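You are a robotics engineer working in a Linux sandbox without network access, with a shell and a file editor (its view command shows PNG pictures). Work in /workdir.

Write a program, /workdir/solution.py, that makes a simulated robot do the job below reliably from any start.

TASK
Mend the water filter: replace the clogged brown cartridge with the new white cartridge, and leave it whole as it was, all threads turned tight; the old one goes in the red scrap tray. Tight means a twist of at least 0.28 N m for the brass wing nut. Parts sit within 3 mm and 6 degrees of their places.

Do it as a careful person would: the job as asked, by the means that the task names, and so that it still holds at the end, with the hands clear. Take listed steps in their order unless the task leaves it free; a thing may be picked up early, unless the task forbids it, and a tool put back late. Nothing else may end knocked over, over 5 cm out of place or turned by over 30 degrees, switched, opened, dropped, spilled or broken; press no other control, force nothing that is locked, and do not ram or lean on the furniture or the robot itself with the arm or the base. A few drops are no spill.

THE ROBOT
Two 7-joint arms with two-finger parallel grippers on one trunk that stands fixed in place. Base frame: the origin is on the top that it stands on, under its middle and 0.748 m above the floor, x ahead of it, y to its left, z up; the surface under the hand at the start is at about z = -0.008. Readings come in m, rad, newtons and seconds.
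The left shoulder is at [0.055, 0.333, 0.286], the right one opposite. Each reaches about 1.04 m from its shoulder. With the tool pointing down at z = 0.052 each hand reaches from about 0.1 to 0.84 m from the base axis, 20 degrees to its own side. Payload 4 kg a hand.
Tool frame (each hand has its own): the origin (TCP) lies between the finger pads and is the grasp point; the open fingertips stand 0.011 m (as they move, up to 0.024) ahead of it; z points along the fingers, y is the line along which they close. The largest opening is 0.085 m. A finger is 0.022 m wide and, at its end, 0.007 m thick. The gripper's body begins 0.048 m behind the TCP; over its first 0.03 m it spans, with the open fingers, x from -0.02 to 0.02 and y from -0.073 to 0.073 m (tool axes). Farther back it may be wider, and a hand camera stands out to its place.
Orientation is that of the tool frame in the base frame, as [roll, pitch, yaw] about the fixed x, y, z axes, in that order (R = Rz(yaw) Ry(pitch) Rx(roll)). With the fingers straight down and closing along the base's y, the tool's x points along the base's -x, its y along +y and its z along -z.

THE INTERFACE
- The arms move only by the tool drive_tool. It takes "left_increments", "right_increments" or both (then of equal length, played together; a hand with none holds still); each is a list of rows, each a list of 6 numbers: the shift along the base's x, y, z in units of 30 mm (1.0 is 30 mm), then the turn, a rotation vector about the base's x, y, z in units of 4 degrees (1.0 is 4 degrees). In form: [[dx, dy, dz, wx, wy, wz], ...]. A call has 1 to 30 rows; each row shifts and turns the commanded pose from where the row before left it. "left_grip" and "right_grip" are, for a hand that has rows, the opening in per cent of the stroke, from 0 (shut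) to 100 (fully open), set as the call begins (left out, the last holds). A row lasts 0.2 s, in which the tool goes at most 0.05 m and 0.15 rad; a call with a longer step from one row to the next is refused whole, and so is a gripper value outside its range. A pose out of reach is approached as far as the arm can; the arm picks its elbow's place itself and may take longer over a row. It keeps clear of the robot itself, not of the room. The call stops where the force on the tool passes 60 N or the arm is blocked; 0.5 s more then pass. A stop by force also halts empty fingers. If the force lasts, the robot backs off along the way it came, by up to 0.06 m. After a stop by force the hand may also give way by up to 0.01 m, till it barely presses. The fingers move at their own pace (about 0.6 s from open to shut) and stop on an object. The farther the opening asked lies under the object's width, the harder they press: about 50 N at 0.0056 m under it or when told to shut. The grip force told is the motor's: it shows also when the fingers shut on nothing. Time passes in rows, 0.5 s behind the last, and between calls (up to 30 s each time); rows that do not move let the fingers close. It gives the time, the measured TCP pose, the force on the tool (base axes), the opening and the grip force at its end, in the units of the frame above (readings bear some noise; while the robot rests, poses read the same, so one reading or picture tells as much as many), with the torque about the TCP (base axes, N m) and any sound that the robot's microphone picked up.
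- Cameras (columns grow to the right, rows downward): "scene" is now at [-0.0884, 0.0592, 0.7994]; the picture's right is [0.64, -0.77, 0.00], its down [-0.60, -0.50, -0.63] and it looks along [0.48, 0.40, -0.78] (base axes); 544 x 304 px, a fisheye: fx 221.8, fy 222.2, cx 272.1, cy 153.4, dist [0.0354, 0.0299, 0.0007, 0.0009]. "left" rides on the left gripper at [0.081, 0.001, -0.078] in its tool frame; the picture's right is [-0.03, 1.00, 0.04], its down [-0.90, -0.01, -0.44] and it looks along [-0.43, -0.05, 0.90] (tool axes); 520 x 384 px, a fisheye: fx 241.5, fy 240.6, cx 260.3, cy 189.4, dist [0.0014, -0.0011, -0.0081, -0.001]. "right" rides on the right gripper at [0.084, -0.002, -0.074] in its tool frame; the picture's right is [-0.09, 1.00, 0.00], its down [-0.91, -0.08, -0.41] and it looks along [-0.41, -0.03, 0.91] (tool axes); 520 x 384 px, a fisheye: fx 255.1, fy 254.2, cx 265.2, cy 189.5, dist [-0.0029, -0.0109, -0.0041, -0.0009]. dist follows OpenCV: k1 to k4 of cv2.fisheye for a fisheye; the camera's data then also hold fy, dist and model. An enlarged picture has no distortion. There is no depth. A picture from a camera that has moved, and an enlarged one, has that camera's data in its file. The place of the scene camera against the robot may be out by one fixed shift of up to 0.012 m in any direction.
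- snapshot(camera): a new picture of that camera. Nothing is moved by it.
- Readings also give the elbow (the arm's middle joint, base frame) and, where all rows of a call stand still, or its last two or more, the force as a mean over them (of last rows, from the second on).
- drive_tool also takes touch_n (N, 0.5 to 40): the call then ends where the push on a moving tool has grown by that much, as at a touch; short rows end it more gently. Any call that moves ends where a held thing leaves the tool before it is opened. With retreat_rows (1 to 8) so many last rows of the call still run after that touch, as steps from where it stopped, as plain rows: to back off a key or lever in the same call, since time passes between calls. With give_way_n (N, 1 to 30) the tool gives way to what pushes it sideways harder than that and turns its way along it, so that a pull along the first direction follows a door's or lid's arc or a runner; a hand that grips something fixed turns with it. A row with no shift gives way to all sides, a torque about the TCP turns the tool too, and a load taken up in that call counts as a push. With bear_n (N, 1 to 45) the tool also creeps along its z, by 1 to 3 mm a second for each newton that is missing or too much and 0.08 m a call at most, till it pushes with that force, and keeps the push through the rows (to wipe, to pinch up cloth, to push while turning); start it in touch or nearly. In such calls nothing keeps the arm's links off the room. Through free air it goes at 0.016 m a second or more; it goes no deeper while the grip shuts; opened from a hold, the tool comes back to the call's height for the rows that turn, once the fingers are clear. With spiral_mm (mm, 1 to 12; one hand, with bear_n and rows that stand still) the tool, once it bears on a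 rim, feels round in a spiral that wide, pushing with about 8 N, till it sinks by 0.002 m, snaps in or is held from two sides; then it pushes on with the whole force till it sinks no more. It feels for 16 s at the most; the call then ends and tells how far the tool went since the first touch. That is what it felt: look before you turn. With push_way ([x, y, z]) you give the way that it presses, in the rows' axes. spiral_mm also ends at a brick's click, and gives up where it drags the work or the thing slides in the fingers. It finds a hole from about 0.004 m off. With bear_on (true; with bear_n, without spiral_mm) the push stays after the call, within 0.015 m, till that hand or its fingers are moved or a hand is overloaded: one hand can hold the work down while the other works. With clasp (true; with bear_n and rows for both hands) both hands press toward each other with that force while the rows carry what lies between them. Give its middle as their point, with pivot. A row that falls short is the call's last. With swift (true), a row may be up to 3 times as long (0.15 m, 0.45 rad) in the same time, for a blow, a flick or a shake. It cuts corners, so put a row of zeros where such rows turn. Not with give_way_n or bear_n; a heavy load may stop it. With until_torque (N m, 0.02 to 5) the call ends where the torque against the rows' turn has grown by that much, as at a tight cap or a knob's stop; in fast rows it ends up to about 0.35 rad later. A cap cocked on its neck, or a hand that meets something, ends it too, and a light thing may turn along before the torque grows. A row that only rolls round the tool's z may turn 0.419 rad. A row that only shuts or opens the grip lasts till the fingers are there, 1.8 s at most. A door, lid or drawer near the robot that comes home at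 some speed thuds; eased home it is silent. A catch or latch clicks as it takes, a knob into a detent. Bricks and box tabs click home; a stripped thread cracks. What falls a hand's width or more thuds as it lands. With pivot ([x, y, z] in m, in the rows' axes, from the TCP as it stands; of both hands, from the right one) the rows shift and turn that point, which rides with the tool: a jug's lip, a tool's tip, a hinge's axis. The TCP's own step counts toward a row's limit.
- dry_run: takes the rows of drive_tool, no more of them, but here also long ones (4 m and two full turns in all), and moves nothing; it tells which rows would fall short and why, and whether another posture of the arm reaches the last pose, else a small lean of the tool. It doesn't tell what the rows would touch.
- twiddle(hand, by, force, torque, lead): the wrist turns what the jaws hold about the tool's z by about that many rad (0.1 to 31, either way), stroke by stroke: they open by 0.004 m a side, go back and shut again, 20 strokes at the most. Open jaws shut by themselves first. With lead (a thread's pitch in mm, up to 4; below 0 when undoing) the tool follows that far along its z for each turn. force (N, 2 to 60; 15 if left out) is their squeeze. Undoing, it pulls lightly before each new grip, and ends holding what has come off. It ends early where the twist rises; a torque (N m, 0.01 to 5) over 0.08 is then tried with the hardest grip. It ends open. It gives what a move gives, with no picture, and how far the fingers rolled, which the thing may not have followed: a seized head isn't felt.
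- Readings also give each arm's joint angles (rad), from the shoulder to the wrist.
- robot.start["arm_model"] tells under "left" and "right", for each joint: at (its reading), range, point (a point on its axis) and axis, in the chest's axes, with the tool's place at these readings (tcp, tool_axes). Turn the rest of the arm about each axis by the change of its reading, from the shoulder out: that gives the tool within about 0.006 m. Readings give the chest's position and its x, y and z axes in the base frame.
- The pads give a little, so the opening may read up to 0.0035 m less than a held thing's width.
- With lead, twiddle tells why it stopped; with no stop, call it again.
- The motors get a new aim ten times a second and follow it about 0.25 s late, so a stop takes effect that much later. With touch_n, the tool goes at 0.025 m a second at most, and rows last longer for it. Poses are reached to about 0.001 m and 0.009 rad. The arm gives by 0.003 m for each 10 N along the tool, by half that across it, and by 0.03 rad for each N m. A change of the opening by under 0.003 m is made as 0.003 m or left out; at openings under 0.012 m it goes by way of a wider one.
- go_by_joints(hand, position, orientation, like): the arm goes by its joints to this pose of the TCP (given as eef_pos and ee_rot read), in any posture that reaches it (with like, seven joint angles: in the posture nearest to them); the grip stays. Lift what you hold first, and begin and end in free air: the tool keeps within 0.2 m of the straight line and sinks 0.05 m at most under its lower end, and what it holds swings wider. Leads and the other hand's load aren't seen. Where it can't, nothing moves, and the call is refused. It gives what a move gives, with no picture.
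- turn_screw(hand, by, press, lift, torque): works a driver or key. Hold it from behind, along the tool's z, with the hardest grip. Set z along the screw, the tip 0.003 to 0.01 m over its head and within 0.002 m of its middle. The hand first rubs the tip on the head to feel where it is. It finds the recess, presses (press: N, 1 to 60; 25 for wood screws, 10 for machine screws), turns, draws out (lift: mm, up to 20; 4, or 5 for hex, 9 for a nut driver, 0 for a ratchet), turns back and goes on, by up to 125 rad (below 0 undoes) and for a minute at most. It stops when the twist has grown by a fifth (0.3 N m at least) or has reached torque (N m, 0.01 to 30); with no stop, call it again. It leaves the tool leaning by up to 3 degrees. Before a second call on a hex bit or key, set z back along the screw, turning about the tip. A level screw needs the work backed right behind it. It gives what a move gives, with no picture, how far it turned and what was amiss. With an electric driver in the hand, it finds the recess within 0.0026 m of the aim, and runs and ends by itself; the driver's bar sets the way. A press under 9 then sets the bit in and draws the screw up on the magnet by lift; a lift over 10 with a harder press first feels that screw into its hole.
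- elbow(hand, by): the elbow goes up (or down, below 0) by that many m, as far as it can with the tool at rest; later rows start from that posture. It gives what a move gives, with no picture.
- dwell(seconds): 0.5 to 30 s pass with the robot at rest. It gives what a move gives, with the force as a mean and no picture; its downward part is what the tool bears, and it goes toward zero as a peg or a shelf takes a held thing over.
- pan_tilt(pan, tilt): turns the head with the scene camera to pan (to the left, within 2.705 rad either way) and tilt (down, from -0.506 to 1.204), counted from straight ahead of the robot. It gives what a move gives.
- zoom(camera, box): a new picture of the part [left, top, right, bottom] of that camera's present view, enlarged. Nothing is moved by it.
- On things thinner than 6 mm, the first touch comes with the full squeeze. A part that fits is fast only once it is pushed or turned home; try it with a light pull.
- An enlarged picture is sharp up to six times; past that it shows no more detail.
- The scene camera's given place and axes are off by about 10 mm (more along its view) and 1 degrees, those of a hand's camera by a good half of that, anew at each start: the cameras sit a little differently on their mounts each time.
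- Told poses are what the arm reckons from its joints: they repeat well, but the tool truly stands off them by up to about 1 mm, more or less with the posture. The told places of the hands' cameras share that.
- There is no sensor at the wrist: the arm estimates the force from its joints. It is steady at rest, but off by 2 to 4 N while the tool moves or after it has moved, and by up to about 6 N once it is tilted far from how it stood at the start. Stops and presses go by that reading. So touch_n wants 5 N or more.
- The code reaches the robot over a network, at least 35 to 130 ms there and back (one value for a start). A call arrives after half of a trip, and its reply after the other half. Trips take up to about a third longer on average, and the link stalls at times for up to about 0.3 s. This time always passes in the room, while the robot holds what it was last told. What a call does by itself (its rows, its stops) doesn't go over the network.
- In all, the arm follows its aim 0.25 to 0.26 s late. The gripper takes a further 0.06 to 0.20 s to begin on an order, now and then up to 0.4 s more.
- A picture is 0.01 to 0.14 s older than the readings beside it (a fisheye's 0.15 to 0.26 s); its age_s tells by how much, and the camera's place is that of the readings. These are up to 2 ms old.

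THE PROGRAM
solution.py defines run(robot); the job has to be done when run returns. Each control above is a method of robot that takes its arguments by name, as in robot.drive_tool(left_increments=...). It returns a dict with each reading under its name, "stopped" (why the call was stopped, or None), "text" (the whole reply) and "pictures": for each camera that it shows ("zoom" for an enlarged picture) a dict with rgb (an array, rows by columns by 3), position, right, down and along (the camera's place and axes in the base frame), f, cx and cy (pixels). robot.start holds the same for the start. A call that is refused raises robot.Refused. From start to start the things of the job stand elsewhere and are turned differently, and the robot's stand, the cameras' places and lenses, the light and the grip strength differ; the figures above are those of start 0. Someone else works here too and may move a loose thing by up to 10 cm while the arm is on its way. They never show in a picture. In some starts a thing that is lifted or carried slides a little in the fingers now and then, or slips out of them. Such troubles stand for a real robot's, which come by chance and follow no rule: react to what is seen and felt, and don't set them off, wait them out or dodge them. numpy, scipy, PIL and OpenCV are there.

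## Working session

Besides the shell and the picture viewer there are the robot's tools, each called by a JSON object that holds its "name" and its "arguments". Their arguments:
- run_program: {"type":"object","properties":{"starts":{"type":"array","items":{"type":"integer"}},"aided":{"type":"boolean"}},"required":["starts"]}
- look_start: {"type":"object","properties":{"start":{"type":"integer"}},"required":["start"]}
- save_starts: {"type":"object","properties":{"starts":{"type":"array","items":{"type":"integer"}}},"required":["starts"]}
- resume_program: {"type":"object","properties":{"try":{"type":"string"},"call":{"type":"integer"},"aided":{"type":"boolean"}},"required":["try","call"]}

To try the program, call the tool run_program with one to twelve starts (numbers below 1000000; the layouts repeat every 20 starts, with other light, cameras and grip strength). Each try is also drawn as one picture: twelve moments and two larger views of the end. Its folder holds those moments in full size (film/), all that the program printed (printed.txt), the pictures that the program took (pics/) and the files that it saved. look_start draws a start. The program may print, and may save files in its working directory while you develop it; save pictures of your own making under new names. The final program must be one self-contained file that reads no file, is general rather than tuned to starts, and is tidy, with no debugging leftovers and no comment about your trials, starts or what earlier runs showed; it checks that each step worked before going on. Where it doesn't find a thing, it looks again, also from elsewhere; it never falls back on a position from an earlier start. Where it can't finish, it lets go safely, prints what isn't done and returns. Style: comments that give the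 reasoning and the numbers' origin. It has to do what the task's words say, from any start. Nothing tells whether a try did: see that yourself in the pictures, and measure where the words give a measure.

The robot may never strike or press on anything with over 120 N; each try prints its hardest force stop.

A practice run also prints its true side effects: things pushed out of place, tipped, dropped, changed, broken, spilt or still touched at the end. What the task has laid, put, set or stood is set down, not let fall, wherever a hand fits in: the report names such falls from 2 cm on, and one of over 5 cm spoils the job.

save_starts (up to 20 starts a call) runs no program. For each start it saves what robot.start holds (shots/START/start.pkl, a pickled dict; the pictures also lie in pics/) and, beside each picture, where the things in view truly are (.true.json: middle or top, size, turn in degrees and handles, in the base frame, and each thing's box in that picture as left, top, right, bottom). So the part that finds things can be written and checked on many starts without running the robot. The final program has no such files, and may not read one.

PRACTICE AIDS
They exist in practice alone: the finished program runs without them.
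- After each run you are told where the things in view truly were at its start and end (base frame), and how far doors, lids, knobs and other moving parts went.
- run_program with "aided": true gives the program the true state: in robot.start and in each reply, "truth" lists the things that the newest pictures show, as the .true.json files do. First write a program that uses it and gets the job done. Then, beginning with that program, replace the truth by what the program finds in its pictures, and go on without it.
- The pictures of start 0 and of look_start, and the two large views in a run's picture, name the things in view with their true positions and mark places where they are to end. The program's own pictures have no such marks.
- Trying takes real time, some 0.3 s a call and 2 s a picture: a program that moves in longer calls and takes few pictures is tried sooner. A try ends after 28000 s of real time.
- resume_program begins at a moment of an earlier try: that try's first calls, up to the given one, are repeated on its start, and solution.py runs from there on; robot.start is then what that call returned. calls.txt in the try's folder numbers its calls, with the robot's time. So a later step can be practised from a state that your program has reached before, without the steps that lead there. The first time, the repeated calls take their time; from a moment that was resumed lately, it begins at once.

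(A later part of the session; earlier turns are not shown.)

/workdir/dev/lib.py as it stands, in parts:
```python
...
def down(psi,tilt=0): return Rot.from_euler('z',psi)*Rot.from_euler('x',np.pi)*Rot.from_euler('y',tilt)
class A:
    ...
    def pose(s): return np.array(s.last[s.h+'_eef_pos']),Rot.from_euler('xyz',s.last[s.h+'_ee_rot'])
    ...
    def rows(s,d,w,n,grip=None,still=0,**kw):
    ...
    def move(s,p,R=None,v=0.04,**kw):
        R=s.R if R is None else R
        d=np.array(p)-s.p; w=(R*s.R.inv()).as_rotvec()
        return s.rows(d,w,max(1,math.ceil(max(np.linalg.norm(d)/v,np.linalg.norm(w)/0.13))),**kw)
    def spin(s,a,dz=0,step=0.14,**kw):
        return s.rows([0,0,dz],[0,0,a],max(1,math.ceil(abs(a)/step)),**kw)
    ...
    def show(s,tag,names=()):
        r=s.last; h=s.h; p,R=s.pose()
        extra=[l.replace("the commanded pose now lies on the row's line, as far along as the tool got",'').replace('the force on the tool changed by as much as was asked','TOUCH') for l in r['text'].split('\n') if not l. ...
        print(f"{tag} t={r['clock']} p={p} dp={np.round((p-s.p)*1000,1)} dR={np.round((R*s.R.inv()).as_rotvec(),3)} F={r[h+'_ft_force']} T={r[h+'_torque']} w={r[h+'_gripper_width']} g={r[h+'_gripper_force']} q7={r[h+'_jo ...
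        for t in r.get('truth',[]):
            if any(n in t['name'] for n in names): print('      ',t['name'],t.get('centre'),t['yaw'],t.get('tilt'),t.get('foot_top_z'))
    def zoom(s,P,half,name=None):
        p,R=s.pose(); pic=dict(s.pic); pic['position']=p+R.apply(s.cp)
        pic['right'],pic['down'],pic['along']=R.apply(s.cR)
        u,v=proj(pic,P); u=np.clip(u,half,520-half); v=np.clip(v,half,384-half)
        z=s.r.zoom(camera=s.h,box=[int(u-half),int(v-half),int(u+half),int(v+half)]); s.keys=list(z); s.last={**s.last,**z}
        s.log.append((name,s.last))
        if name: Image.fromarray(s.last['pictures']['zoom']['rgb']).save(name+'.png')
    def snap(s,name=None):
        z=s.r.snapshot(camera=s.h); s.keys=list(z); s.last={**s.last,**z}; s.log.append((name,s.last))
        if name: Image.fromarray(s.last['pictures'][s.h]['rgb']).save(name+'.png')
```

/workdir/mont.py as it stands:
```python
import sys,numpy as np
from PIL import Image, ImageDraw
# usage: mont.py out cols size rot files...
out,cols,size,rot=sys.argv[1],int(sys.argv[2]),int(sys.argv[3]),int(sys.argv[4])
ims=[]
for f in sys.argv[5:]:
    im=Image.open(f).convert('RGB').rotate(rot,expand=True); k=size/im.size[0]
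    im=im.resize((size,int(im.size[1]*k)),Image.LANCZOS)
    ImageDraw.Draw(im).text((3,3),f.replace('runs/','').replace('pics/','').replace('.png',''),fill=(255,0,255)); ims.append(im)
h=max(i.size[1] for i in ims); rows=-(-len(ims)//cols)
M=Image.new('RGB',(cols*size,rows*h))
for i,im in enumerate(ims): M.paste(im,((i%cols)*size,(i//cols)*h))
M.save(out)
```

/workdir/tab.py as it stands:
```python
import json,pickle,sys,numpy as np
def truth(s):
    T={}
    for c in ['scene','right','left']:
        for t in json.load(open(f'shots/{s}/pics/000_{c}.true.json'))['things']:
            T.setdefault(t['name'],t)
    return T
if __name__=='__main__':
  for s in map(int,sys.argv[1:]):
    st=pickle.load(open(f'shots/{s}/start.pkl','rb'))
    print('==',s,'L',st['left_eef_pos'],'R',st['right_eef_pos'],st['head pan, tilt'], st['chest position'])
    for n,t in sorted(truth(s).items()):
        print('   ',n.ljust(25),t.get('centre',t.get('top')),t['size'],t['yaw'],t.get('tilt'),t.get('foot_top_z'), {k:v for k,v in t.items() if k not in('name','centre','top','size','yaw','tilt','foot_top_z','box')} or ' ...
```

View /workdir/pics/m.png

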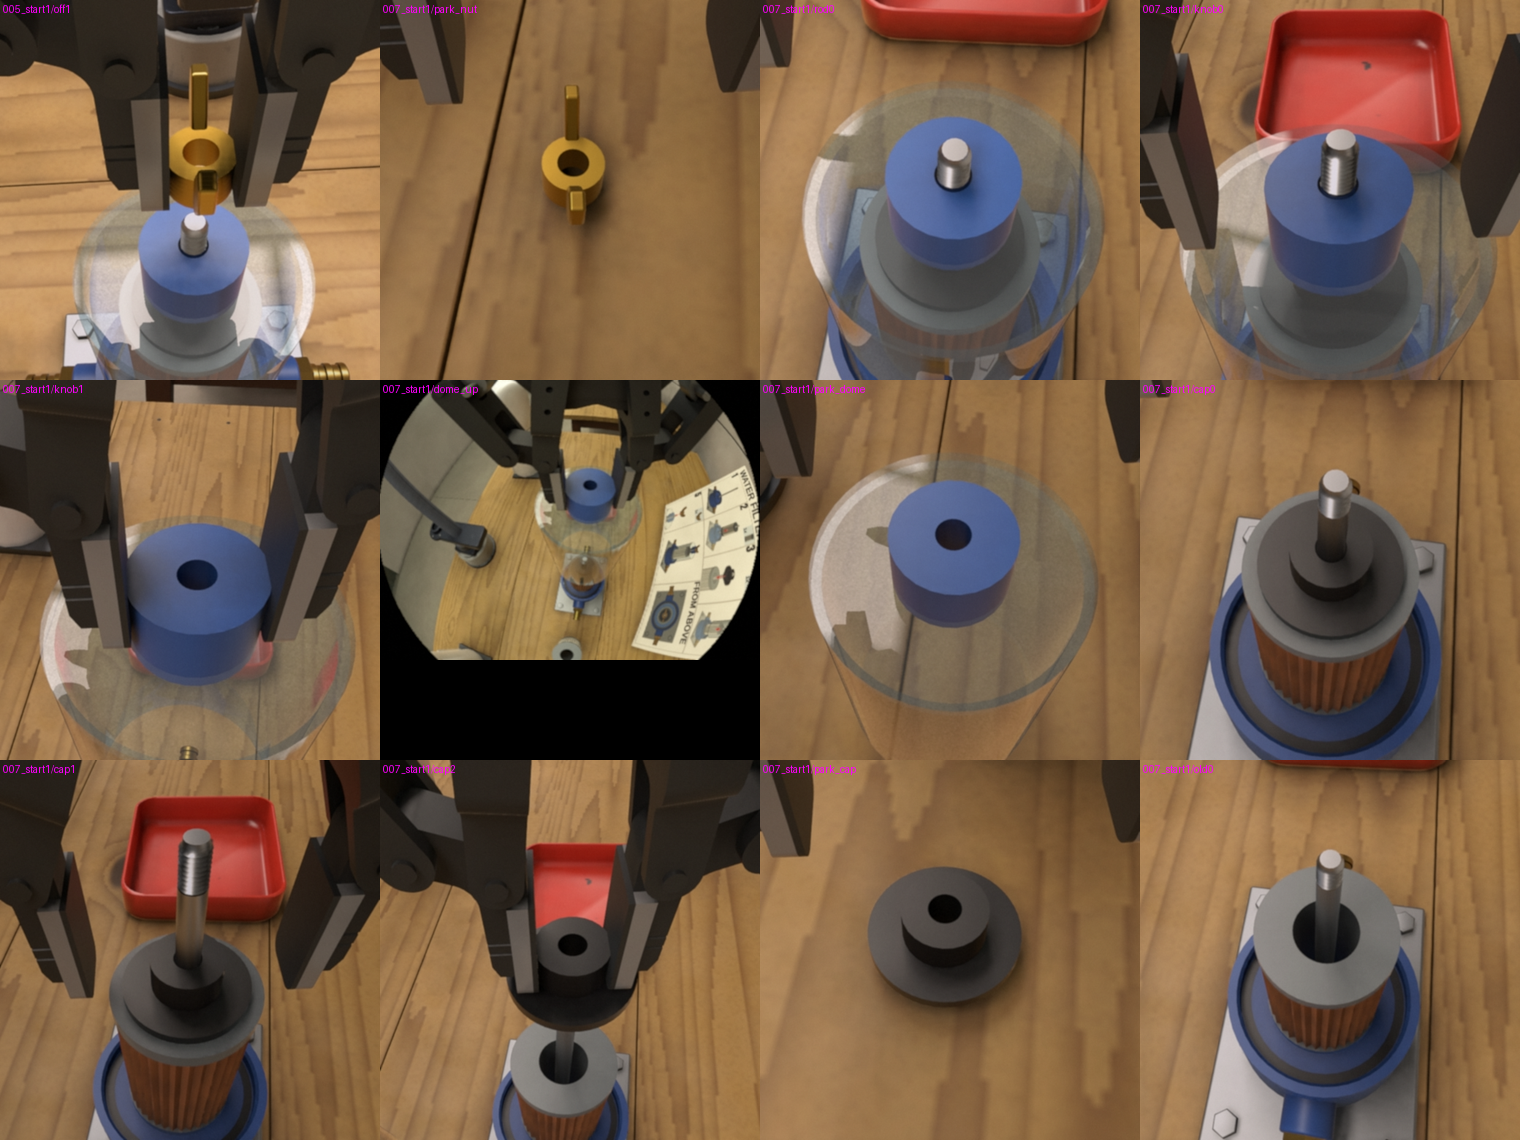

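```bash
cd /workdir
cat >> dev/lib.py <<'E'
from scipy.optimize import least_squares
class Kin:
    def __init__(s,start,h):
        m=start['arm_model'][h]; s.q0=np.array(m['at']); s.rng=np.array(m['range'])
        o=np.array(start['chest position']); s.pt=np.array(m['point'])+o; s.ax=np.array(m['axis']); s.ax/=np.linalg.norm(s.ax,axis=1)[:,None]
        s.tcp=np.array(m['tcp'])+o; s.R0=Rot.from_matrix(np.array(m['tool_axes']).T).as_matrix()
    def fk(s,q):
        R=np.eye(3); t=np.zeros(3); pts=[]
        Rs=Rot.from_rotvec(s.ax*(q-s.q0)[:,None]).as_matrix()
        for i in range(7):
            pts.append(R@s.pt[i]+t); t=t+R@(s.pt[i]-Rs[i]@s.pt[i]); R=R@Rs[i]
        return R@s.tcp+t,R@s.R0,np.array(pts)
    def ik(s,p,R):
        az=np.arctan2(*(np.array(p)-s.pt[0])[1::-1])
        x=R.apply([1,0,0]); rel=(np.arctan2(x[1],x[0])-az+np.pi)%(2*np.pi)-np.pi
        sg=np.sign(s.ax[0][2])
        def full(v): return np.insert(v,2,0)
        def res(v):
            a,b,_=s.fk(full(v)); return np.r_[a-p,0.3*Rot.from_matrix(b@R.as_matrix().T).as_rotvec()]
        r=least_squares(res,[sg*az,0.5,1.5,0,1.1,sg*rel],method='lm')
        return full(r.x),np.abs(r.fun).max()
E
cat > dev/t.py <<'E'
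exec(open('dev/lib.py').read())
for st in (0,1,11):
  s=pickle.load(open(f'shots/{st}/start.pkl','rb'))
  for h in('left','right'):
    k=Kin(s,h)
    for q in ([0,0,0,1.57,0,1.57,0],[0,-0.2,0,0.4,0,1.9,0]):
        p,R,pts=k.fk(np.array(q)); print(h,q,p,R[:,0],R[:,2],pts[[1,3,5]].ravel())
    print(k.ik([0.3,0,0.2],down(0.3)))
E
python3 dev/t.py
cat > dev/e5.py <<'E'
def run(robot):
    t0=time.time()
    T={t['name']:t for t in robot.start['truth']}
    L=A(robot,'left'); a=A(robot,'right')
    L.k=Kin(robot.start,'left'); a.k=Kin(robot.start,'right')
    def goq(b,q):
        p,R,_=b.k.fk(np.array(q,float)); go(b,p,Rot.from_matrix(R),q)
    def go(b,p,R,q=None):
        if q is None: q=b.k.ik(np.array(p),R)[0]
        t=time.time()
        try:
            b.last=robot.go_by_joints(hand=b.h,position=[float(v) for v in p],orientation=[float(v) for v in R.as_euler('xyz')],like=[float(v) for v in q])
        except robot.Refused as e:
            print('refused',e); return
        b.p=np.array(p,float); b.R=R; b.show('go'); print('   ',np.array(q),b.last[b.h+'_joint angles'],round(time.time()-t,1))
    for b in (L,a): goq(b,[0,-0.2,0,0.4,0,1.9,0])
    for pan,tilt in ((0,-0.5),(-1.5,0.1),(1.5,0.1),(0,1.1)):
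        r=robot.pan_tilt(pan=pan,tilt=tilt); print(r['clock'],list(r['pictures'])); robot.snapshot(camera='scene')
    robot.zoom(camera='scene',box=[122,2,422,302])
    c=np.array(T['brass wing nut']['centre'])
    go(a,[c[0],c[1],0.34],down(0.9))
    a.move([c[0],c[1],0.24],still=2); a.show('down'); print(a.last['right_joint angles'])
    for d in ([.0002,0,0],)*5+([-.0002,0,0],)*5+([0,.0002,0],)*5+([0,0,-.0004],)*5:
        a.rows(d,[0,0,0],1,still=1); print(np.round((a.p-[c[0],c[1],.24])*1000,1),np.round((a.pose()[0]-[c[0],c[1],.24])*1000,1),a.last['right_ee_rot'],a.last['right_joint angles'])
    for k in (-2.5,5,-5,5,-2.5):
        a.spin(k,step=0.41); a.show('spin'); print(a.last['right_joint angles'])
    print(robot.dry_run(right_increments=[[0,0,-3,0,0,0],[20,0,0,0,0,0]]))
    a.move([c[0],c[1],0.34])
    go(a,[0.3,0.21,0.34],down(0))
    go(a,[0.13,0.24,0.34],down(-0.5))
    go(a,[0.4,-0.3,0.34],down(2))
    goq(a,[0,-0.2,0,0.4,0,1.9,0])
    print(time.time()-t0)
E
cat dev/lib.py dev/e5.py > solution.py
```

```text
left [0, 0, 0, 1.57, 0, 1.57, 0] [0.375  0.3288 0.3974] [1.     0.     0.0015] [ 0.0015 -0.     -1.    ] [0.0601 0.3355 0.2858 0.0601 0.3354 0.7066 0.3745 0.329  0.7069]
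left [0, -0.2, 0, 0.4, 0, 1.9, 0] [0.3061 0.3288 0.85  ] [0.5049 0.0001 0.8632] [ 0.8632  0.     -0.5049] [ 0.0601  0.3355  0.2858 -0.0235  0.3354  0.6982  0.0389  0.3289  1.0063]
(array([ 0.9391,  0.3507,  0.    ,  1.7972,  0.0001,  0.9937, -1.2391]), np.float64(5.551115123125783e-16))
right [0, 0, 0, 1.57, 0, 1.57, 0] [ 0.3748 -0.3286  0.3974] [ 1.     -0.0001  0.0016] [ 0.0016 -0.0001 -1.    ] [ 0.0601 -0.3353  0.2858  0.06   -0.3353  0.7066  0.3744 -0.3287  0.7069]
right [0, -0.2, 0, 0.4, 0, 1.9, 0] [ 0.306  -0.3286  0.85  ] [ 0.5049 -0.      0.8632] [ 0.8632 -0.0001 -0.5049] [ 0.0601 -0.3353  0.2858 -0.0235 -0.3353  0.6982  0.0389 -0.3287  1.0063]
(array([ 0.9387,  0.3506,  0.    ,  1.7973, -0.0001,  0.9937, -0.6386]), np.float64(1.1102230246251565e-16))
left [0, 0, 0, 1.57, 0, 1.57, 0] [0.3748 0.3288 0.3974] [1.     0.0001 0.0015] [ 0.0015  0.0001 -1.    ] [0.06   0.3355 0.2859 0.06   0.3355 0.7067 0.3743 0.329  0.707 ]
left [0, -0.2, 0, 0.4, 0, 1.9, 0] [0.3061 0.3288 0.8501] [0.505  0.     0.8631] [ 0.8631  0.0001 -0.505 ] [ 0.06    0.3355  0.2859 -0.0236  0.3355  0.6983  0.0389  0.3289  1.0064]
(array([ 0.939 ,  0.351 ,  0.    ,  1.7968, -0.0001,  0.9937, -1.2388]), np.float64(3.3306690738754696e-16))
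right [0, 0, 0, 1.57, 0, 1.57, 0] [ 0.3748 -0.3285  0.3974] [1.     0.     0.0016] [ 0.0016 -0.     -1.    ] [ 0.06   -0.3353  0.2859  0.0599 -0.3353  0.7067  0.3744 -0.3287  0.7069]
right [0, -0.2, 0, 0.4, 0, 1.9, 0] [ 0.3059 -0.3285  0.8502] [ 0.5048 -0.      0.8632] [ 0.8632 -0.     -0.5048] [ 0.06   -0.3353  0.2859 -0.0237 -0.3353  0.6983  0.0388 -0.3288  1.0064]
(array([ 0.9384,  0.3507,  0.    ,  1.7974, -0.    ,  0.9935, -0.6384]), np.float64(2.7755575615628914e-16))
left [0, 0, 0, 1.57, 0, 1.57, 0] [0.375  0.3285 0.3972] [ 1.     -0.0001  0.0015] [ 0.0015 -0.     -1.    ] [0.0602 0.3354 0.2856 0.0602 0.3354 0.7064 0.3746 0.3288 0.7067]
left [0, -0.2, 0, 0.4, 0, 1.9, 0] [0.3062 0.3285 0.8498] [ 0.5049 -0.0001  0.8632] [ 0.8632 -0.0002 -0.5049] [ 0.0602  0.3354  0.2856 -0.0234  0.3354  0.698   0.039   0.3288  1.0062]
(array([ 0.9387,  0.3501,  0.    ,  1.7972,  0.    ,  0.9942, -1.2389]), np.float64(1.1102230246251565e-16))
right [0, 0, 0, 1.57, 0, 1.57, 0] [ 0.3751 -0.3287  0.3971] [ 1.     -0.      0.0015] [ 0.0015 -0.0001 -1.    ] [ 0.0602 -0.3354  0.2856  0.0601 -0.3354  0.7064  0.3746 -0.3288  0.7066]
right [0, -0.2, 0, 0.4, 0, 1.9, 0] [ 0.3062 -0.3287  0.8499] [ 0.5049 -0.      0.8632] [ 0.8632 -0.0001 -0.5049] [ 0.0602 -0.3354  0.2856 -0.0235 -0.3354  0.698   0.0391 -0.3288  1.0062]
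(array([ 0.9392,  0.3502,  0.    ,  1.7968, -0.0001,  0.9945, -0.6391]), np.float64(4.996003610813204e-16))
```

{"name": "run_program", "arguments": {"starts": [1], "aided": true}}

```text
start 1: the program ran to its end; ended at 94 s after 44 calls; force stops 0; side effects: none; picture: runs/008_start1/film.png
truly, at the start (base frame, m): white cartridge middle [0.292, -0.2, 0.037], turned -159.0 degrees; black sealing cap middle [0.299, -0.041, 0.131], turned -91.0 degrees; clear filter dome middle [0.299, -0.041, 0.102], turned -91.0 degrees; brass wing nut middle [0.299, -0.041, 0.18], turned -91.0 degrees; clogged brown cartridge middle [0.299, -0.041, 0.081], turned -91.0 degrees; bore scrap top [0.297, 0.209, -0.004], turned -87.0 degrees; leaflet middle [0.579, -0.007, 0.124], turned -105.0 degrees; red scrap tray middle [0.297, 0.209, 0.007], turned -87.0 degrees
truly, at the end (base frame, m): white cartridge middle [0.292, -0.2, 0.037], turned -159.0 degrees; black sealing cap middle [0.299, -0.041, 0.131], turned -91.0 degrees; clear filter dome middle [0.299, -0.041, 0.102], turned -91.0 degrees; brass wing nut middle [0.299, -0.041, 0.18], turned -91.0 degrees; clogged brown cartridge middle [0.299, -0.041, 0.081], turned -91.0 degrees; bore scrap top [0.297, 0.209, -0.004], turned -87.0 degrees
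d (1 is at the shoulder); short by 0.182 m and 0.0 rad; no clear posture reaches the last pose from here)', 'right hand would fall short': 'row 2 (row 2: joint 4 at its end (1 is at the shoulder); short by 0.182 m and 0.0 rad; no clear posture reaches the last pose from here)', 'truth': [{'name': 'white cartridge', 'centre': [0.292, -0.2, 0.037], 'size': [0.053, 0.053, 0.091], 'yaw': -159.0, 'tilt': 0, 'foot_top_z': [-0.008, 0.082]}, {'name': 'black sealing cap', 'centre': [0.299, -0.041, 0.131], 'size': [0.043, 0.043, 0.024], 'yaw': -91.0, 'tilt': 0, 'foot_top_z': [0.119, 0.143]}, {'name': 'clear filter dome', 'centre': [0.299, -0.041, 0.102], 'size': [0.08, 0.08, 0.133], 'yaw': -91.0, 'tilt': 0, 'foot_top_z': [0.036, 0.169]}, {'name': 'brass wing nut', 'centre': [0.299, -0.041, 0.18], 'size': [0.038, 0.017, 0.022], 'yaw': -91.0, 'tilt': 0, 'foot_top_z': [0.169, 0.191]}, {'name': 'clogged brown cartridge', 'centre': [0.299, -0.041, 0.081], 'size': [0.053, 0.053, 0.091], 'yaw': -91.0, 'tilt': 0, 'foot_top_z': [0.036, 0.127]}, {'name': 'bore scrap', 'top': [0.297, 0.209, -0.004], 'size': [0.147, 0.133], 'yaw': -87.0}, {'name': 'leaflet', 'centre': [0.579, -0.007, 0.124], 'size': [0.42, 0.193, 0.265], 'yaw': -105.0, 'tilt': 0, 'foot_top_z': [-0.008, 0.257]}, {'name': 'red scrap tray', 'centre': [0.297, 0.209, 0.007], 'size': [0.153, 0.139, 0.03], 'yaw': -87.0, 'tilt': 0, 'foot_top_z': [-0.008, 0.022]}], 'pictures': {}}
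go t=73.0 p=[0.2999 0.21   0.34  ] dp=[-0.1  0.   0. ] dR=[ 0.004 -0.004  0.001] F=[1.5, -1.3, 1.4] T=[0.13, 0.29, 0.1] w=0.0852 g=0.0 q7=-1.148 
    [ 1.1502  0.7295  0.      0.6822 -0.      1.7299 -1.1502] [1.152, 0.724, 0.005, 0.693, -0.002, 1.721, -1.148] 2.2
go t=76.1 p=[0.1299 0.2396 0.3399] dp=[-0.1 -0.4 -0.1] dR=[-0.001 -0.001  0.004] F=[2.0, -1.2, 2.2] T=[0.27, 0.35, 0.05] w=0.0852 g=0.0 q7=-1.93 
    [ 1.4462  0.6711  0.      0.7914 -0.      1.6791 -1.9462] [1.463, 0.67, 0.04, 0.792, -0.023, 1.679, -1.93] 1.9
go t=87.9 p=[ 0.3999 -0.3001  0.3403] dp=[-0.1 -0.1  0.3] dR=[-0.    -0.004 -0.004] F=[1.0, -0.4, 1.8] T=[0.02, 0.46, -0.08] w=0.0852 g=0.1 q7=1.913 
    [ 0.0837  0.0762  0.      1.6736 -0.      1.3918  1.9162] [0.091, 0.073, 0.009, 1.676, -0.002, 1.389, 1.913] 6.4
go t=94.1 p=[ 0.3053 -0.3287  0.8505] dp=[-0.6 -0.2  0.3] dR=[-0.002 -0.    -0.003] F=[0.0, 1.1, 0.4] T=[0.19, -0.01, 0.01] w=0.0852 g=0.0 q7=0.007 
    [ 0.  -0.2  0.   0.4  0.   1.9  0. ] [-0.035, -0.199, -0.003, 0.394, -0.024, 1.904, 0.007] 3.9
54.340336322784424
```

```bash
cd /workdir; R=runs/008_start1; head -43 $R/printed.txt | cut -c1-200; ls $R/pics | tr '\n' ' '; python3 mont.py pics/m.png 3 520 0 $(ls $R/pics/*scene.png | tail -4) $R/pics/*zoom.png
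```

```text
go t=7.7 p=[0.3058 0.3287 0.8503] dp=[-0.3 -0.1  0.2] dR=[-0.002  0.003  0.002] F=[-0.6, -0.6, 0.3] T=[0.2, 0.14, 0.23] w=0.0852 g=0.1 q7=0.0 
    [ 0.  -0.2  0.   0.4  0.   1.9  0. ] [-0.007, -0.192, 0.0, 0.384, -0.007, 1.913, 0.0] 3.8
go t=15.8 p=[ 0.306  -0.3284  0.8497] dp=[ 0.1  0.1 -0.5] dR=[-0.003  0.004  0.001] F=[-0.1, 1.6, -0.1] T=[0.18, -0.03, -0.06] w=0.0852 g=0.1 q7=-0.002 
    [ 0.  -0.2  0.   0.4  0.   1.9  0. ] [0.01, -0.197, -0.009, 0.394, 0.019, 1.904, -0.002] 4.2
17.9 []
20.0 []
23.1 []
25.2 []
go t=29.0 p=[ 0.2985 -0.0412  0.3398] dp=[-0.5 -0.2 -0.2] dR=[0.003 0.    0.001] F=[1.6, -1.9, 0.3] T=[0.3, 0.15, 0.02] w=0.0852 g=0.1 q7=0.017 
    [ 0.8759  0.155   0.      1.5824 -0.      1.4041  0.0241] [0.845, 0.154, -0.037, 1.583, 0.003, 1.403, 0.017] 2.0
down t=30.6 p=[ 0.2987 -0.0408  0.2396] dp=[-0.3  0.2 -0.4] dR=[ 0.003  0.    -0.001] F=[0.1, -2.4, 1.0] T=[0.18, 0.03, -0.02] w=0.0852 g=0.1 q7=0.024 
[0.876, 0.23, 0.002, 1.824, -0.003, 1.086, 0.024]
[0.2 0.  0. ] [-0.2  0.2 -0.2] [-3.14, -0.002, 0.899] [0.876, 0.23, 0.002, 1.824, -0.003, 1.086, 0.024]
[0.4 0.  0. ] [-0.2  0.2 -0.3] [-3.14, -0.002, 0.899] [0.876, 0.23, 0.002, 1.824, -0.003, 1.086, 0.024]
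[0.6 0.  0. ] [ 0.6  0.1 -0.1] [-3.14, -0.002, 0.899] [0.874, 0.232, 0.002, 1.822, -0.003, 1.087, 0.028]
[0.8 0.  0. ] [ 0.6  0.1 -0.1] [-3.14, -0.002, 0.899] [0.874, 0.232, 0.002, 1.822, -0.003, 1.087, 0.028]
[1. 0. 0.] [ 0.6  0.1 -0.1] [-3.14, -0.002, 0.899] [0.874, 0.232, 0.002, 1.822, -0.003, 1.087, 0.028]
[0.8 0.  0. ] [ 0.6  0.1 -0.1] [-3.14, -0.002, 0.899] [0.874, 0.232, 0.002, 1.822, -0.003, 1.087, 0.028]
[0.6 0.  0. ] [ 0.6  0.1 -0.1] [-3.14, -0.002, 0.899] [0.874, 0.232, 0.002, 1.822, -0.003, 1.087, 0.028]
[0.4 0.  0. ] [ 0.6  0.1 -0.1] [-3.14, -0.002, 0.899] [0.874, 0.232, 0.002, 1.822, -0.003, 1.087, 0.028]
[0.2 0.  0. ] [-0.3  0.2  0. ] [-3.14, -0.002, 0.899] [0.876, 0.23, 0.002, 1.824, -0.002, 1.086, 0.024]
[0. 0. 0.] [-0.2  0.2  0. ] [-3.14, -0.002, 0.899] [0.876, 0.23, 0.002, 1.824, -0.002, 1.086, 0.024]
[0.  0.2 0. ] [-0.2  0.2  0. ] [-3.14, -0.002, 0.899] [0.876, 0.23, 0.002, 1.824, -0.002, 1.086, 0.024]
[0.  0.4 0. ] [-0.2  0.2  0. ] [-3.14, -0.002, 0.899] [0.876, 0.23, 0.002, 1.824, -0.002, 1.086, 0.024]
[0.  0.6 0. ] [-0.2  0.2  0. ] [-3.14, -0.002, 0.899] [0.876, 0.23, 0.002, 1.824, -0.002, 1.086, 0.024]
[0.  0.8 0. ] [-0.2  0.2  0. ] [-3.14, -0.002, 0.899] [0.876, 0.23, 0.002, 1.824, -0.002, 1.086, 0.024]
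[0. 1. 0.] [-0.1  1.   0. ] [-3.14, -0.002, 0.899] [0.878, 0.232, 0.0, 1.82, -0.002, 1.087, 0.023]
[ 0.   1.  -0.4] [-0.1  1.   0.1] [-3.14, -0.002, 0.899] [0.878, 0.232, 0.0, 1.82, -0.002, 1.087, 0.023]
[ 0.   1.  -0.8] [-0.2  1.2 -1. ] [-3.14, -0.002, 0.899] [0.878, 0.234, 0.0, 1.824, -0.002, 1.084, 0.023]
[ 0.   1.  -1.2] [-0.2  1.3 -0.9] [-3.14, -0.002, 0.899] [0.878, 0.234, 0.0, 1.824, -0.002, 1.084, 0.023]
[ 0.   1.  -1.6] [-0.2  1.3 -1. ] [-3.14, -0.002, 0.899] [0.878, 0.234, 0.0, 1.824, -0.002, 1.084, 0.023]
[ 0.  1. -2.] [-0.2  1.2 -2.2] [-3.14, -0.002, 0.899] [0.878, 0.234, 0.0, 1.826, -0.002, 1.08, 0.023]
spin t=52.1 p=[ 0.2995 -0.0405  0.2385] dp=[ 0.5 -0.5  0.5] dR=[-0.003  0.001 -0.006] F=[1.5, -1.7, 1.0] T=[0.13, 0.27, 0.08] w=0.0852 g=0.0 q7=-1.698 
[1.869, 0.667, 1.611, 1.85, -0.677, 1.377, -1.698]
spin t=56.5 p=[ 0.2985 -0.04    0.238 ] dp=[-0.5  0.   0. ] dR=[0.005 0.003 0.006] F=[-1.1, -0.8, -0.5] T=[0.16, -0.1, 0.02] w=0.0852 g=0.1 q7=1.658 
[-0.019, 0.808, -1.62, 1.798, 0.813, 1.443, 1.658]
spin t=60.8 p=[ 0.2993 -0.0398  0.2384] dp=[0.3 0.2 0.4] dR=[-0.002 -0.002 -0.007] F=[-0.3, -1.2, 1.3] T=[0.07, 0.07, 0.05] w=0.0852 g=0.1 q7=-1.56 
[1.855, 0.812, 1.761, 1.852, -0.792, 1.51, -1.56]
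spin t=65.1 p=[ 0.2997 -0.0401  0.2383] dp=[ 0.7 -0.1  0.3] dR=[ 0.006 -0.001  0.001] F=[0.7, -0.4, 0.5] T=[-0.15, 0.16, -0.06] w=0.0852 g=0.0 q7=1.632 
[-0.019, 0.829, -1.642, 1.799, 0.834, 1.464, 1.632]
spin t=67.5 p=[ 0.2983 -0.0403  0.2375] dp=[-0.7 -0.3 -0.5] dR=[ 0.003  0.004 -0.004] F=[0.3, -0.4, 0.0] T=[-0.03, 0.15, 0.04] w=0.0852 g=0.1 q7=0.115 
[1.14, 0.236, 0.326, 1.836, -0.089, 1.084, 0.115]
{'stopped': None, 'text': 'right hand would fall short: row 2 (row 2: joint 4 at its end (1 is at the shoulder); short by 0.182 m and 0.0 rad; no clear posture reaches the last pose from here)', 'righ
000_left.json 000_left.png 000_right.json 000_right.png 000_scene.json 000_scene.png 006_scene.json 006_scene.png 008_scene.json 008_scene.png 010_scene.json 010_scene.png 012_scene.json 012_scene.png 013_zoom.json 013_zoom.png 
```

View /workdir/pics/m.png

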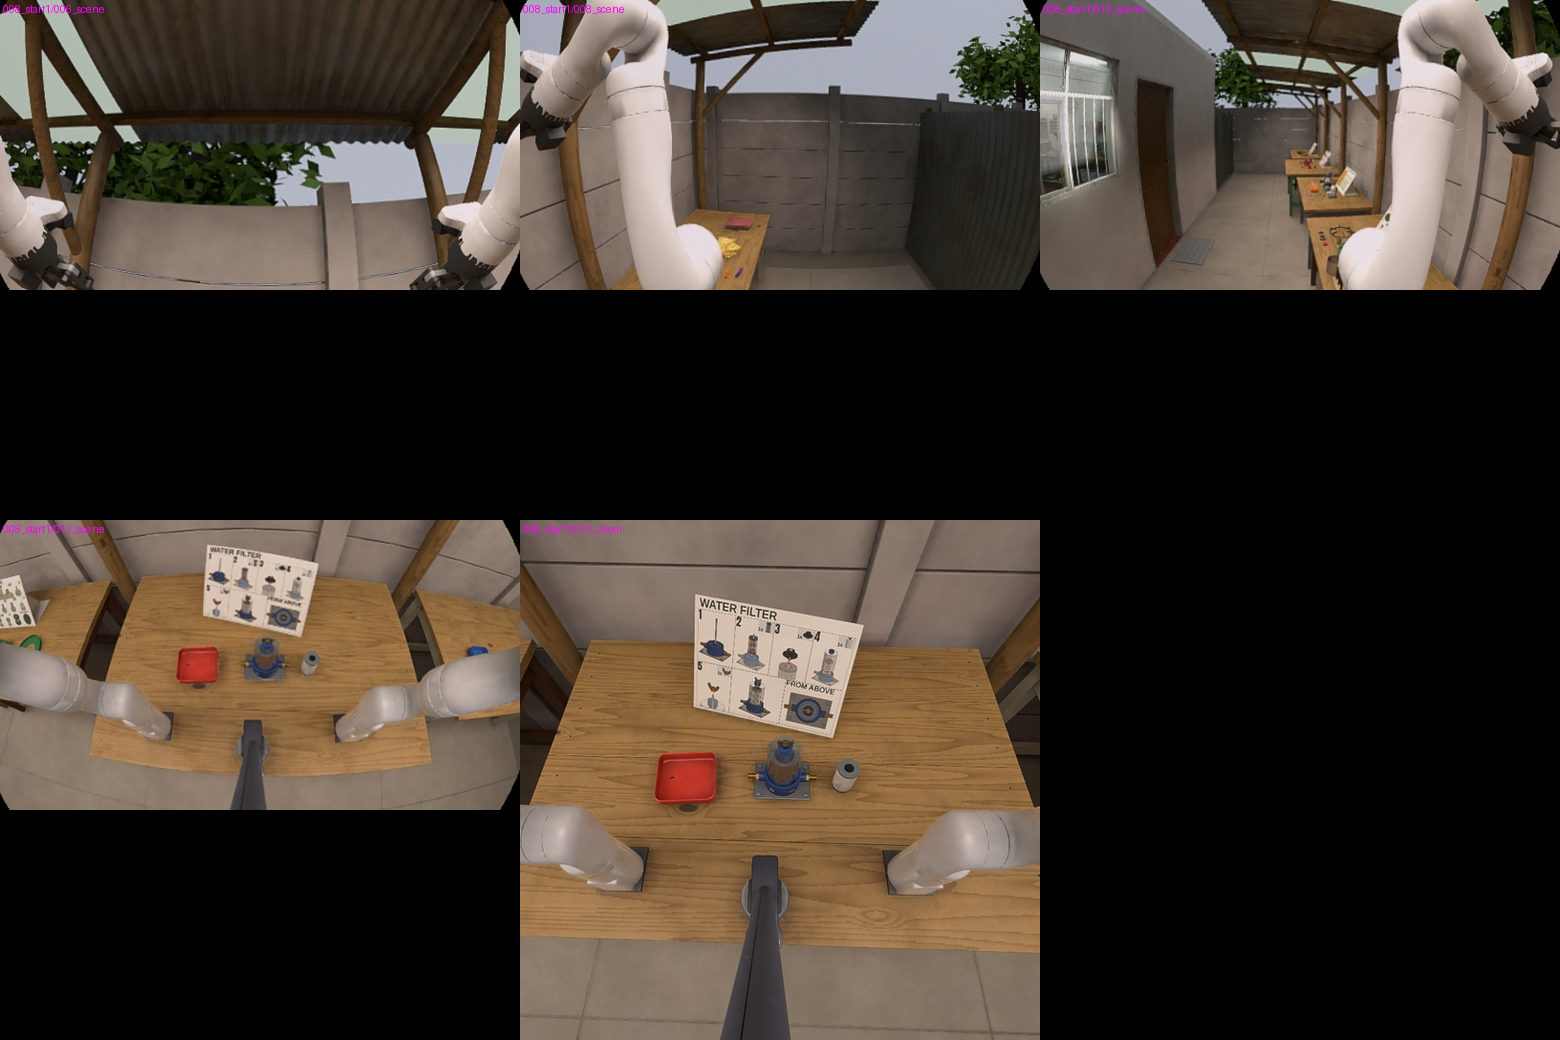

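{"name": "save_starts", "arguments": {"starts": [20,21,22,23,24,25,26,27,28,29,30,31,32,33,34,35,36,37,51,71]}}

```text
shots/20: start.pkl, pics/000_scene.true.json, pics/000_right.true.json, pics/000_left.true.json
shots/21: start.pkl, pics/000_scene.true.json, pics/000_right.true.json, pics/000_left.true.json
shots/22: start.pkl, pics/000_scene.true.json, pics/000_right.true.json, pics/000_left.true.json
shots/23: start.pkl, pics/000_scene.true.json, pics/000_right.true.json, pics/000_left.true.json
shots/24: start.pkl, pics/000_scene.true.json, pics/000_right.true.json, pics/000_left.true.json
shots/25: start.pkl, pics/000_scene.true.json, pics/000_right.true.json, pics/000_left.true.json
shots/26: start.pkl, pics/000_scene.true.json, pics/000_right.true.json, pics/000_left.true.json
shots/27: start.pkl, pics/000_scene.true.json, pics/000_right.true.json, pics/000_left.true.json
shots/28: start.pkl, pics/000_scene.true.json, pics/000_right.true.json, pics/000_left.true.json
shots/29: start.pkl, pics/000_scene.true.json, pics/000_right.true.json, pics/000_left.true.json
shots/30: start.pkl, pics/000_scene.true.json, pics/000_right.true.json, pics/000_left.true.json
shots/31: start.pkl, pics/000_scene.true.json, pics/000_right.true.json, pics/000_left.true.json
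shots/32: start.pkl, pics/000_scene.true.json, pics/000_right.true.json, pics/000_left.true.json
shots/33: start.pkl, pics/000_scene.true.json, pics/000_right.true.json, pics/000_left.true.json
shots/34: start.pkl, pics/000_scene.true.json, pics/000_right.true.json, pics/000_left.true.json
shots/35: start.pkl, pics/000_scene.true.json, pics/000_right.true.json, pics/000_left.true.json
shots/36: start.pkl, pics/000_scene.true.json, pics/000_right.true.json, pics/000_left.true.json
shots/37: start.pkl, pics/000_scene.true.json, pics/000_right.true.json, pics/000_left.true.json
shots/51: start.pkl, pics/000_scene.true.json, pics/000_right.true.json, pics/000_left.true.json
shots/71: start.pkl, pics/000_scene.true.json, pics/000_right.true.json, pics/000_left.true.json
```

```bash
cd /workdir; cat > tab2.py <<'E'
from tab import *
for s in map(int,sys.argv[1:]):
    T=truth(s); st=pickle.load(open(f'shots/{s}/start.pkl','rb'))
    g=lambda n,k='centre': (T[n][k][:2],T[n]['yaw']) if n in T else None
    d=T.get('clear filter dome')
    print(s,'F',g('clear filter dome'),'s',d and round(d['size'][2]/.135,3),'nut',g('brass wing nut') and (g('brass wing nut')[1]-d['yaw'])%360,'W',g('white cartridge')[0],'T',g('bore scrap','top'),'L',g('leaflet'),[n for n in T if n not in('clear filter dome','brass wing nut','white cartridge','bore scrap','leaflet','black sealing cap','red scrap tray','clogged brown cartridge')] or '')
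E
sleep 20; python3 tab2.py 0 20 1 21 2 22 4 24 6 26 8 28 11 31 51 71 13 33 14 34 16 36 23 25 27 29 30 32 35 37
```

```text
0 F ([0.37, 0.236], -146.0) s 0.978 nut 0.0 W [0.13, 0.24] T ([0.589, 0.36], -140.0) L ([0.498, -0.083], -162.0) 
20 F ([0.37, 0.236], -146.0) s 0.978 nut 0.0 W [0.13, 0.24] T ([0.589, 0.36], -140.0) L ([0.498, -0.083], -162.0) 
1 F ([0.299, -0.041], -91.0) s 0.985 nut 0.0 W [0.292, -0.2] T ([0.297, 0.209], -87.0) L ([0.579, -0.007], -105.0) 
21 F ([0.299, -0.041], -91.0) s 0.985 nut 0.0 W [0.292, -0.2] T ([0.297, 0.209], -87.0) L ([0.579, -0.007], -105.0) 
2 F ([0.289, -0.019], -87.0) s 1.059 nut 26.0 W [0.285, -0.23] T ([0.292, 0.235], -80.0) L ([0.504, 0.001], -95.0) 
22 F ([0.289, -0.019], -87.0) s 1.059 nut 26.0 W [0.285, -0.23] T ([0.292, 0.235], -80.0) L ([0.504, 0.001], -95.0) 
4 F ([0.336, 0.176], -138.0) s 0.926 nut 0.0 W [0.171, 0.064] T ([0.521, 0.346], -120.0) L ([0.594, -0.025], -126.0) 
24 F ([0.336, 0.176], -138.0) s 0.926 nut 0.0 W [0.171, 0.064] T ([0.521, 0.346], -120.0) L ([0.594, -0.025], -126.0) 
6 F ([0.503, 0.077], -177.0) s 1.0 nut 136.0 W [0.416, 0.196] T ([0.753, 0.087], 165.0) L ([0.431, -0.188], -167.0) 
26 F ([0.503, 0.077], -177.0) s 1.0 nut 136.0 W [0.416, 0.196] T ([0.753, 0.087], 165.0) L ([0.431, -0.188], -167.0) 
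8 F ([0.266, -0.088], -89.0) s 0.948 nut 307.0 W [0.065, -0.219] T ([0.243, 0.188], -72.0) L ([0.535, -0.042], -101.0) 
28 F ([0.266, -0.088], -89.0) s 0.948 nut 307.0 W [0.065, -0.219] T ([0.243, 0.188], -72.0) L ([0.535, -0.042], -101.0) 
11 F ([0.573, 0.001], -179.0) s 1.015 nut 162.0 W [0.426, -0.011] T ([0.844, 0.028], 172.0) L ([0.535, -0.294], -180.0) 
31 F ([0.573, 0.0], -179.0) s 1.015 nut 162.0 W [0.426, -0.011] T ([0.844, 0.028], 172.0) L ([0.534, -0.294], -180.0) 
51 F ([0.573, 0.0], -179.0) s 1.015 nut 162.0 W [0.426, -0.011] T ([0.844, 0.028], 172.0) L ([0.534, -0.294], -180.0) 
71 F ([0.573, 0.0], -179.0) s 1.015 nut 162.0 W [0.426, -0.011] T ([0.844, 0.028], 172.0) L ([0.534, -0.294], -180.0) 
13 F ([0.362, 0.185], -148.0) s 1.044 nut 0.0 W [0.329, 0.35] T ([0.573, 0.321], -164.0) L ([0.513, -0.048], -138.0) 
33 F ([0.362, 0.185], -148.0) s 1.044 nut 0.0 W [0.329, 0.35] T ([0.573, 0.321], -164.0) L ([0.513, -0.048], -138.0) 
14 F ([0.319, -0.022], -85.0) s 1.067 nut 0.0 W [0.137, -0.234] T ([0.319, 0.252], -91.0) L ([0.671, -0.049], -100.0) 
34 F ([0.319, -0.022], -85.0) s 1.067 nut 0.0 W [0.137, -0.234] T ([0.319, 0.252], -91.0) L None 
16 F ([0.463, 0.026], -176.0) s 1.0 nut 0.0 W [0.442, 0.114] T ([0.701, 0.05], -164.0) L ([0.396, -0.328], -164.0) 
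36 F ([0.463, 0.026], -176.0) s 1.0 nut 0.0 W [0.442, 0.114] T ([0.701, 0.05], -165.0) L ([0.396, -0.328], -165.0) 
23 F ([0.322, -0.114], -79.0) s 1.022 nut 259.0 W [0.207, -0.174] T ([0.267, 0.151], -82.0) L ([0.573, -0.106], -76.0) 
25 F ([0.259, -0.026], -101.0) s 0.978 nut 0.0 W [0.184, -0.228] T ([0.327, 0.232], -84.0) L ([0.564, -0.125], -92.0) 
27 F ([0.238, -0.056], -87.0) s 1.059 nut 221.0 W [0.212, -0.2] T ([0.195, 0.206], -74.0) L ([0.574, -0.082], -90.0) 
29 F ([0.22, -0.027], -89.0) s 0.993 nut 182.0 W [0.242, -0.169] T ([0.228, 0.217], -105.0) L ([0.517, -0.105], -92.0) 
30 F ([0.31, -0.037], -85.0) s 0.956 nut 0.0 W [0.287, -0.232] T ([0.308, 0.205], -82.0) L ([0.616, -0.13], -105.0) 
32 F ([0.279, -0.071], -87.0) s 0.941 nut 100.0 W [0.342, -0.228] T ([0.24, 0.178], -74.0) L ([0.556, -0.158], -92.0) 
35 F ([0.289, -0.018], -85.0) s 1.059 nut 84.0 W [0.353, -0.289] T ([0.272, 0.254], -89.0) L None 
37 F ([0.267, -0.024], -76.0) s 0.956 nut 0.0 W [0.302, -0.213] T ([0.199, 0.219], -76.0) L ([0.516, 0.117], -66.0) 
```

```bash
cd /workdir
cat > dev/e6.py <<'E'
def run(robot):
    t0=time.time()
    T={t['name']:t for t in robot.start['truth']}
    arms={h:A(robot,h) for h in('left','right')}
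    for h,b in arms.items(): b.k=Kin(robot.start,h)
    def goq(b,q):
        p,R,_=b.k.fk(np.array(q,float)); go(b,p,Rot.from_matrix(R),q)
    def go(b,p,R,q=None):
        if q is None: q=b.k.ik(np.array(p),R)[0]
        try:
            b.last=robot.go_by_joints(hand=b.h,position=[float(v) for v in p],orientation=[float(v) for v in R.as_euler('xyz')],like=[float(v) for v in q])
        except robot.Refused as e:
            print('refused',e); raise
        b.p=np.array(p,float); b.R=R
        if np.abs(np.array(q)-b.last[b.h+'_joint angles']).max()>0.1 or b.last['stopped']: b.show('go'); print('   ',np.array(q),b.last[b.h+'_joint angles'])
    mid=arms['left'].p+arms['right'].p; az=np.arctan2(mid[1],mid[0])
    for b in sorted(arms.values(),key=lambda b:-b.p[2]): goq(b,[az*np.sign(b.k.ax[0][2]),0,0,0.35,0,1.85,0])
    robot.pan_tilt(pan=float(az),tilt=1.0)
    S=[('snap',robot.snapshot(camera='scene')),('wide',robot.zoom(camera='scene',box=[112,14,432,290]))]
    T.update({t['name']:t for t in S[0][1]['truth']})
    c=np.array(T['clear filter dome']['centre']); top=T['clear filter dome']['foot_top_z'][1]; K=np.array([c[0],c[1],top])
    a=min(arms.values(),key=lambda b:abs(np.hypot(*(c-b.k.pt[0])[:2])-0.43))
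    phi=np.arctan2(*(c-a.k.pt[0])[1::-1])
    go(a,[c[0],c[1],0.32],down(phi)); a.rows([0,0,0],[0,0,0],1)
    a.snap(); a.zoom(K-[0,0,0.05],70); a.zoom(a.p,150)
    for k,(dy,tl) in enumerate(((0,0),(2.0,0),(-2.0,0),(0,0.3),(0,-0.4))):
        R=down(phi+dy,tl)
        if k==2: a.spin(-2,step=.4)
        a.move(K-R.apply([0,0,0.065]),R,still=2,grip=0.05)
        a.zoom(K-[0,0,0.02],75)
        if k<3: a.zoom(a.p,100)
    a.move([c[0],c[1],0.32],down(phi))
    W=np.array(T['white cartridge']['centre']); log=a.log
    if 0.2<np.hypot(*(W-a.k.pt[0])[:2])<0.62:
        go(a,[W[0],W[1],0.30],down(np.arctan2(*(W-a.k.pt[0])[1::-1]))); a.rows([0,0,0],[0,0,0],1); a.zoom(W,110)
    pickle.dump(dict(start=robot.start,T=T,S=S,log=log,h=a.h),open('log.pkl','wb'))
    print(round(time.time()-t0))
E
cat dev/lib.py dev/e6.py > solution.py
```

```text
(no output)
```

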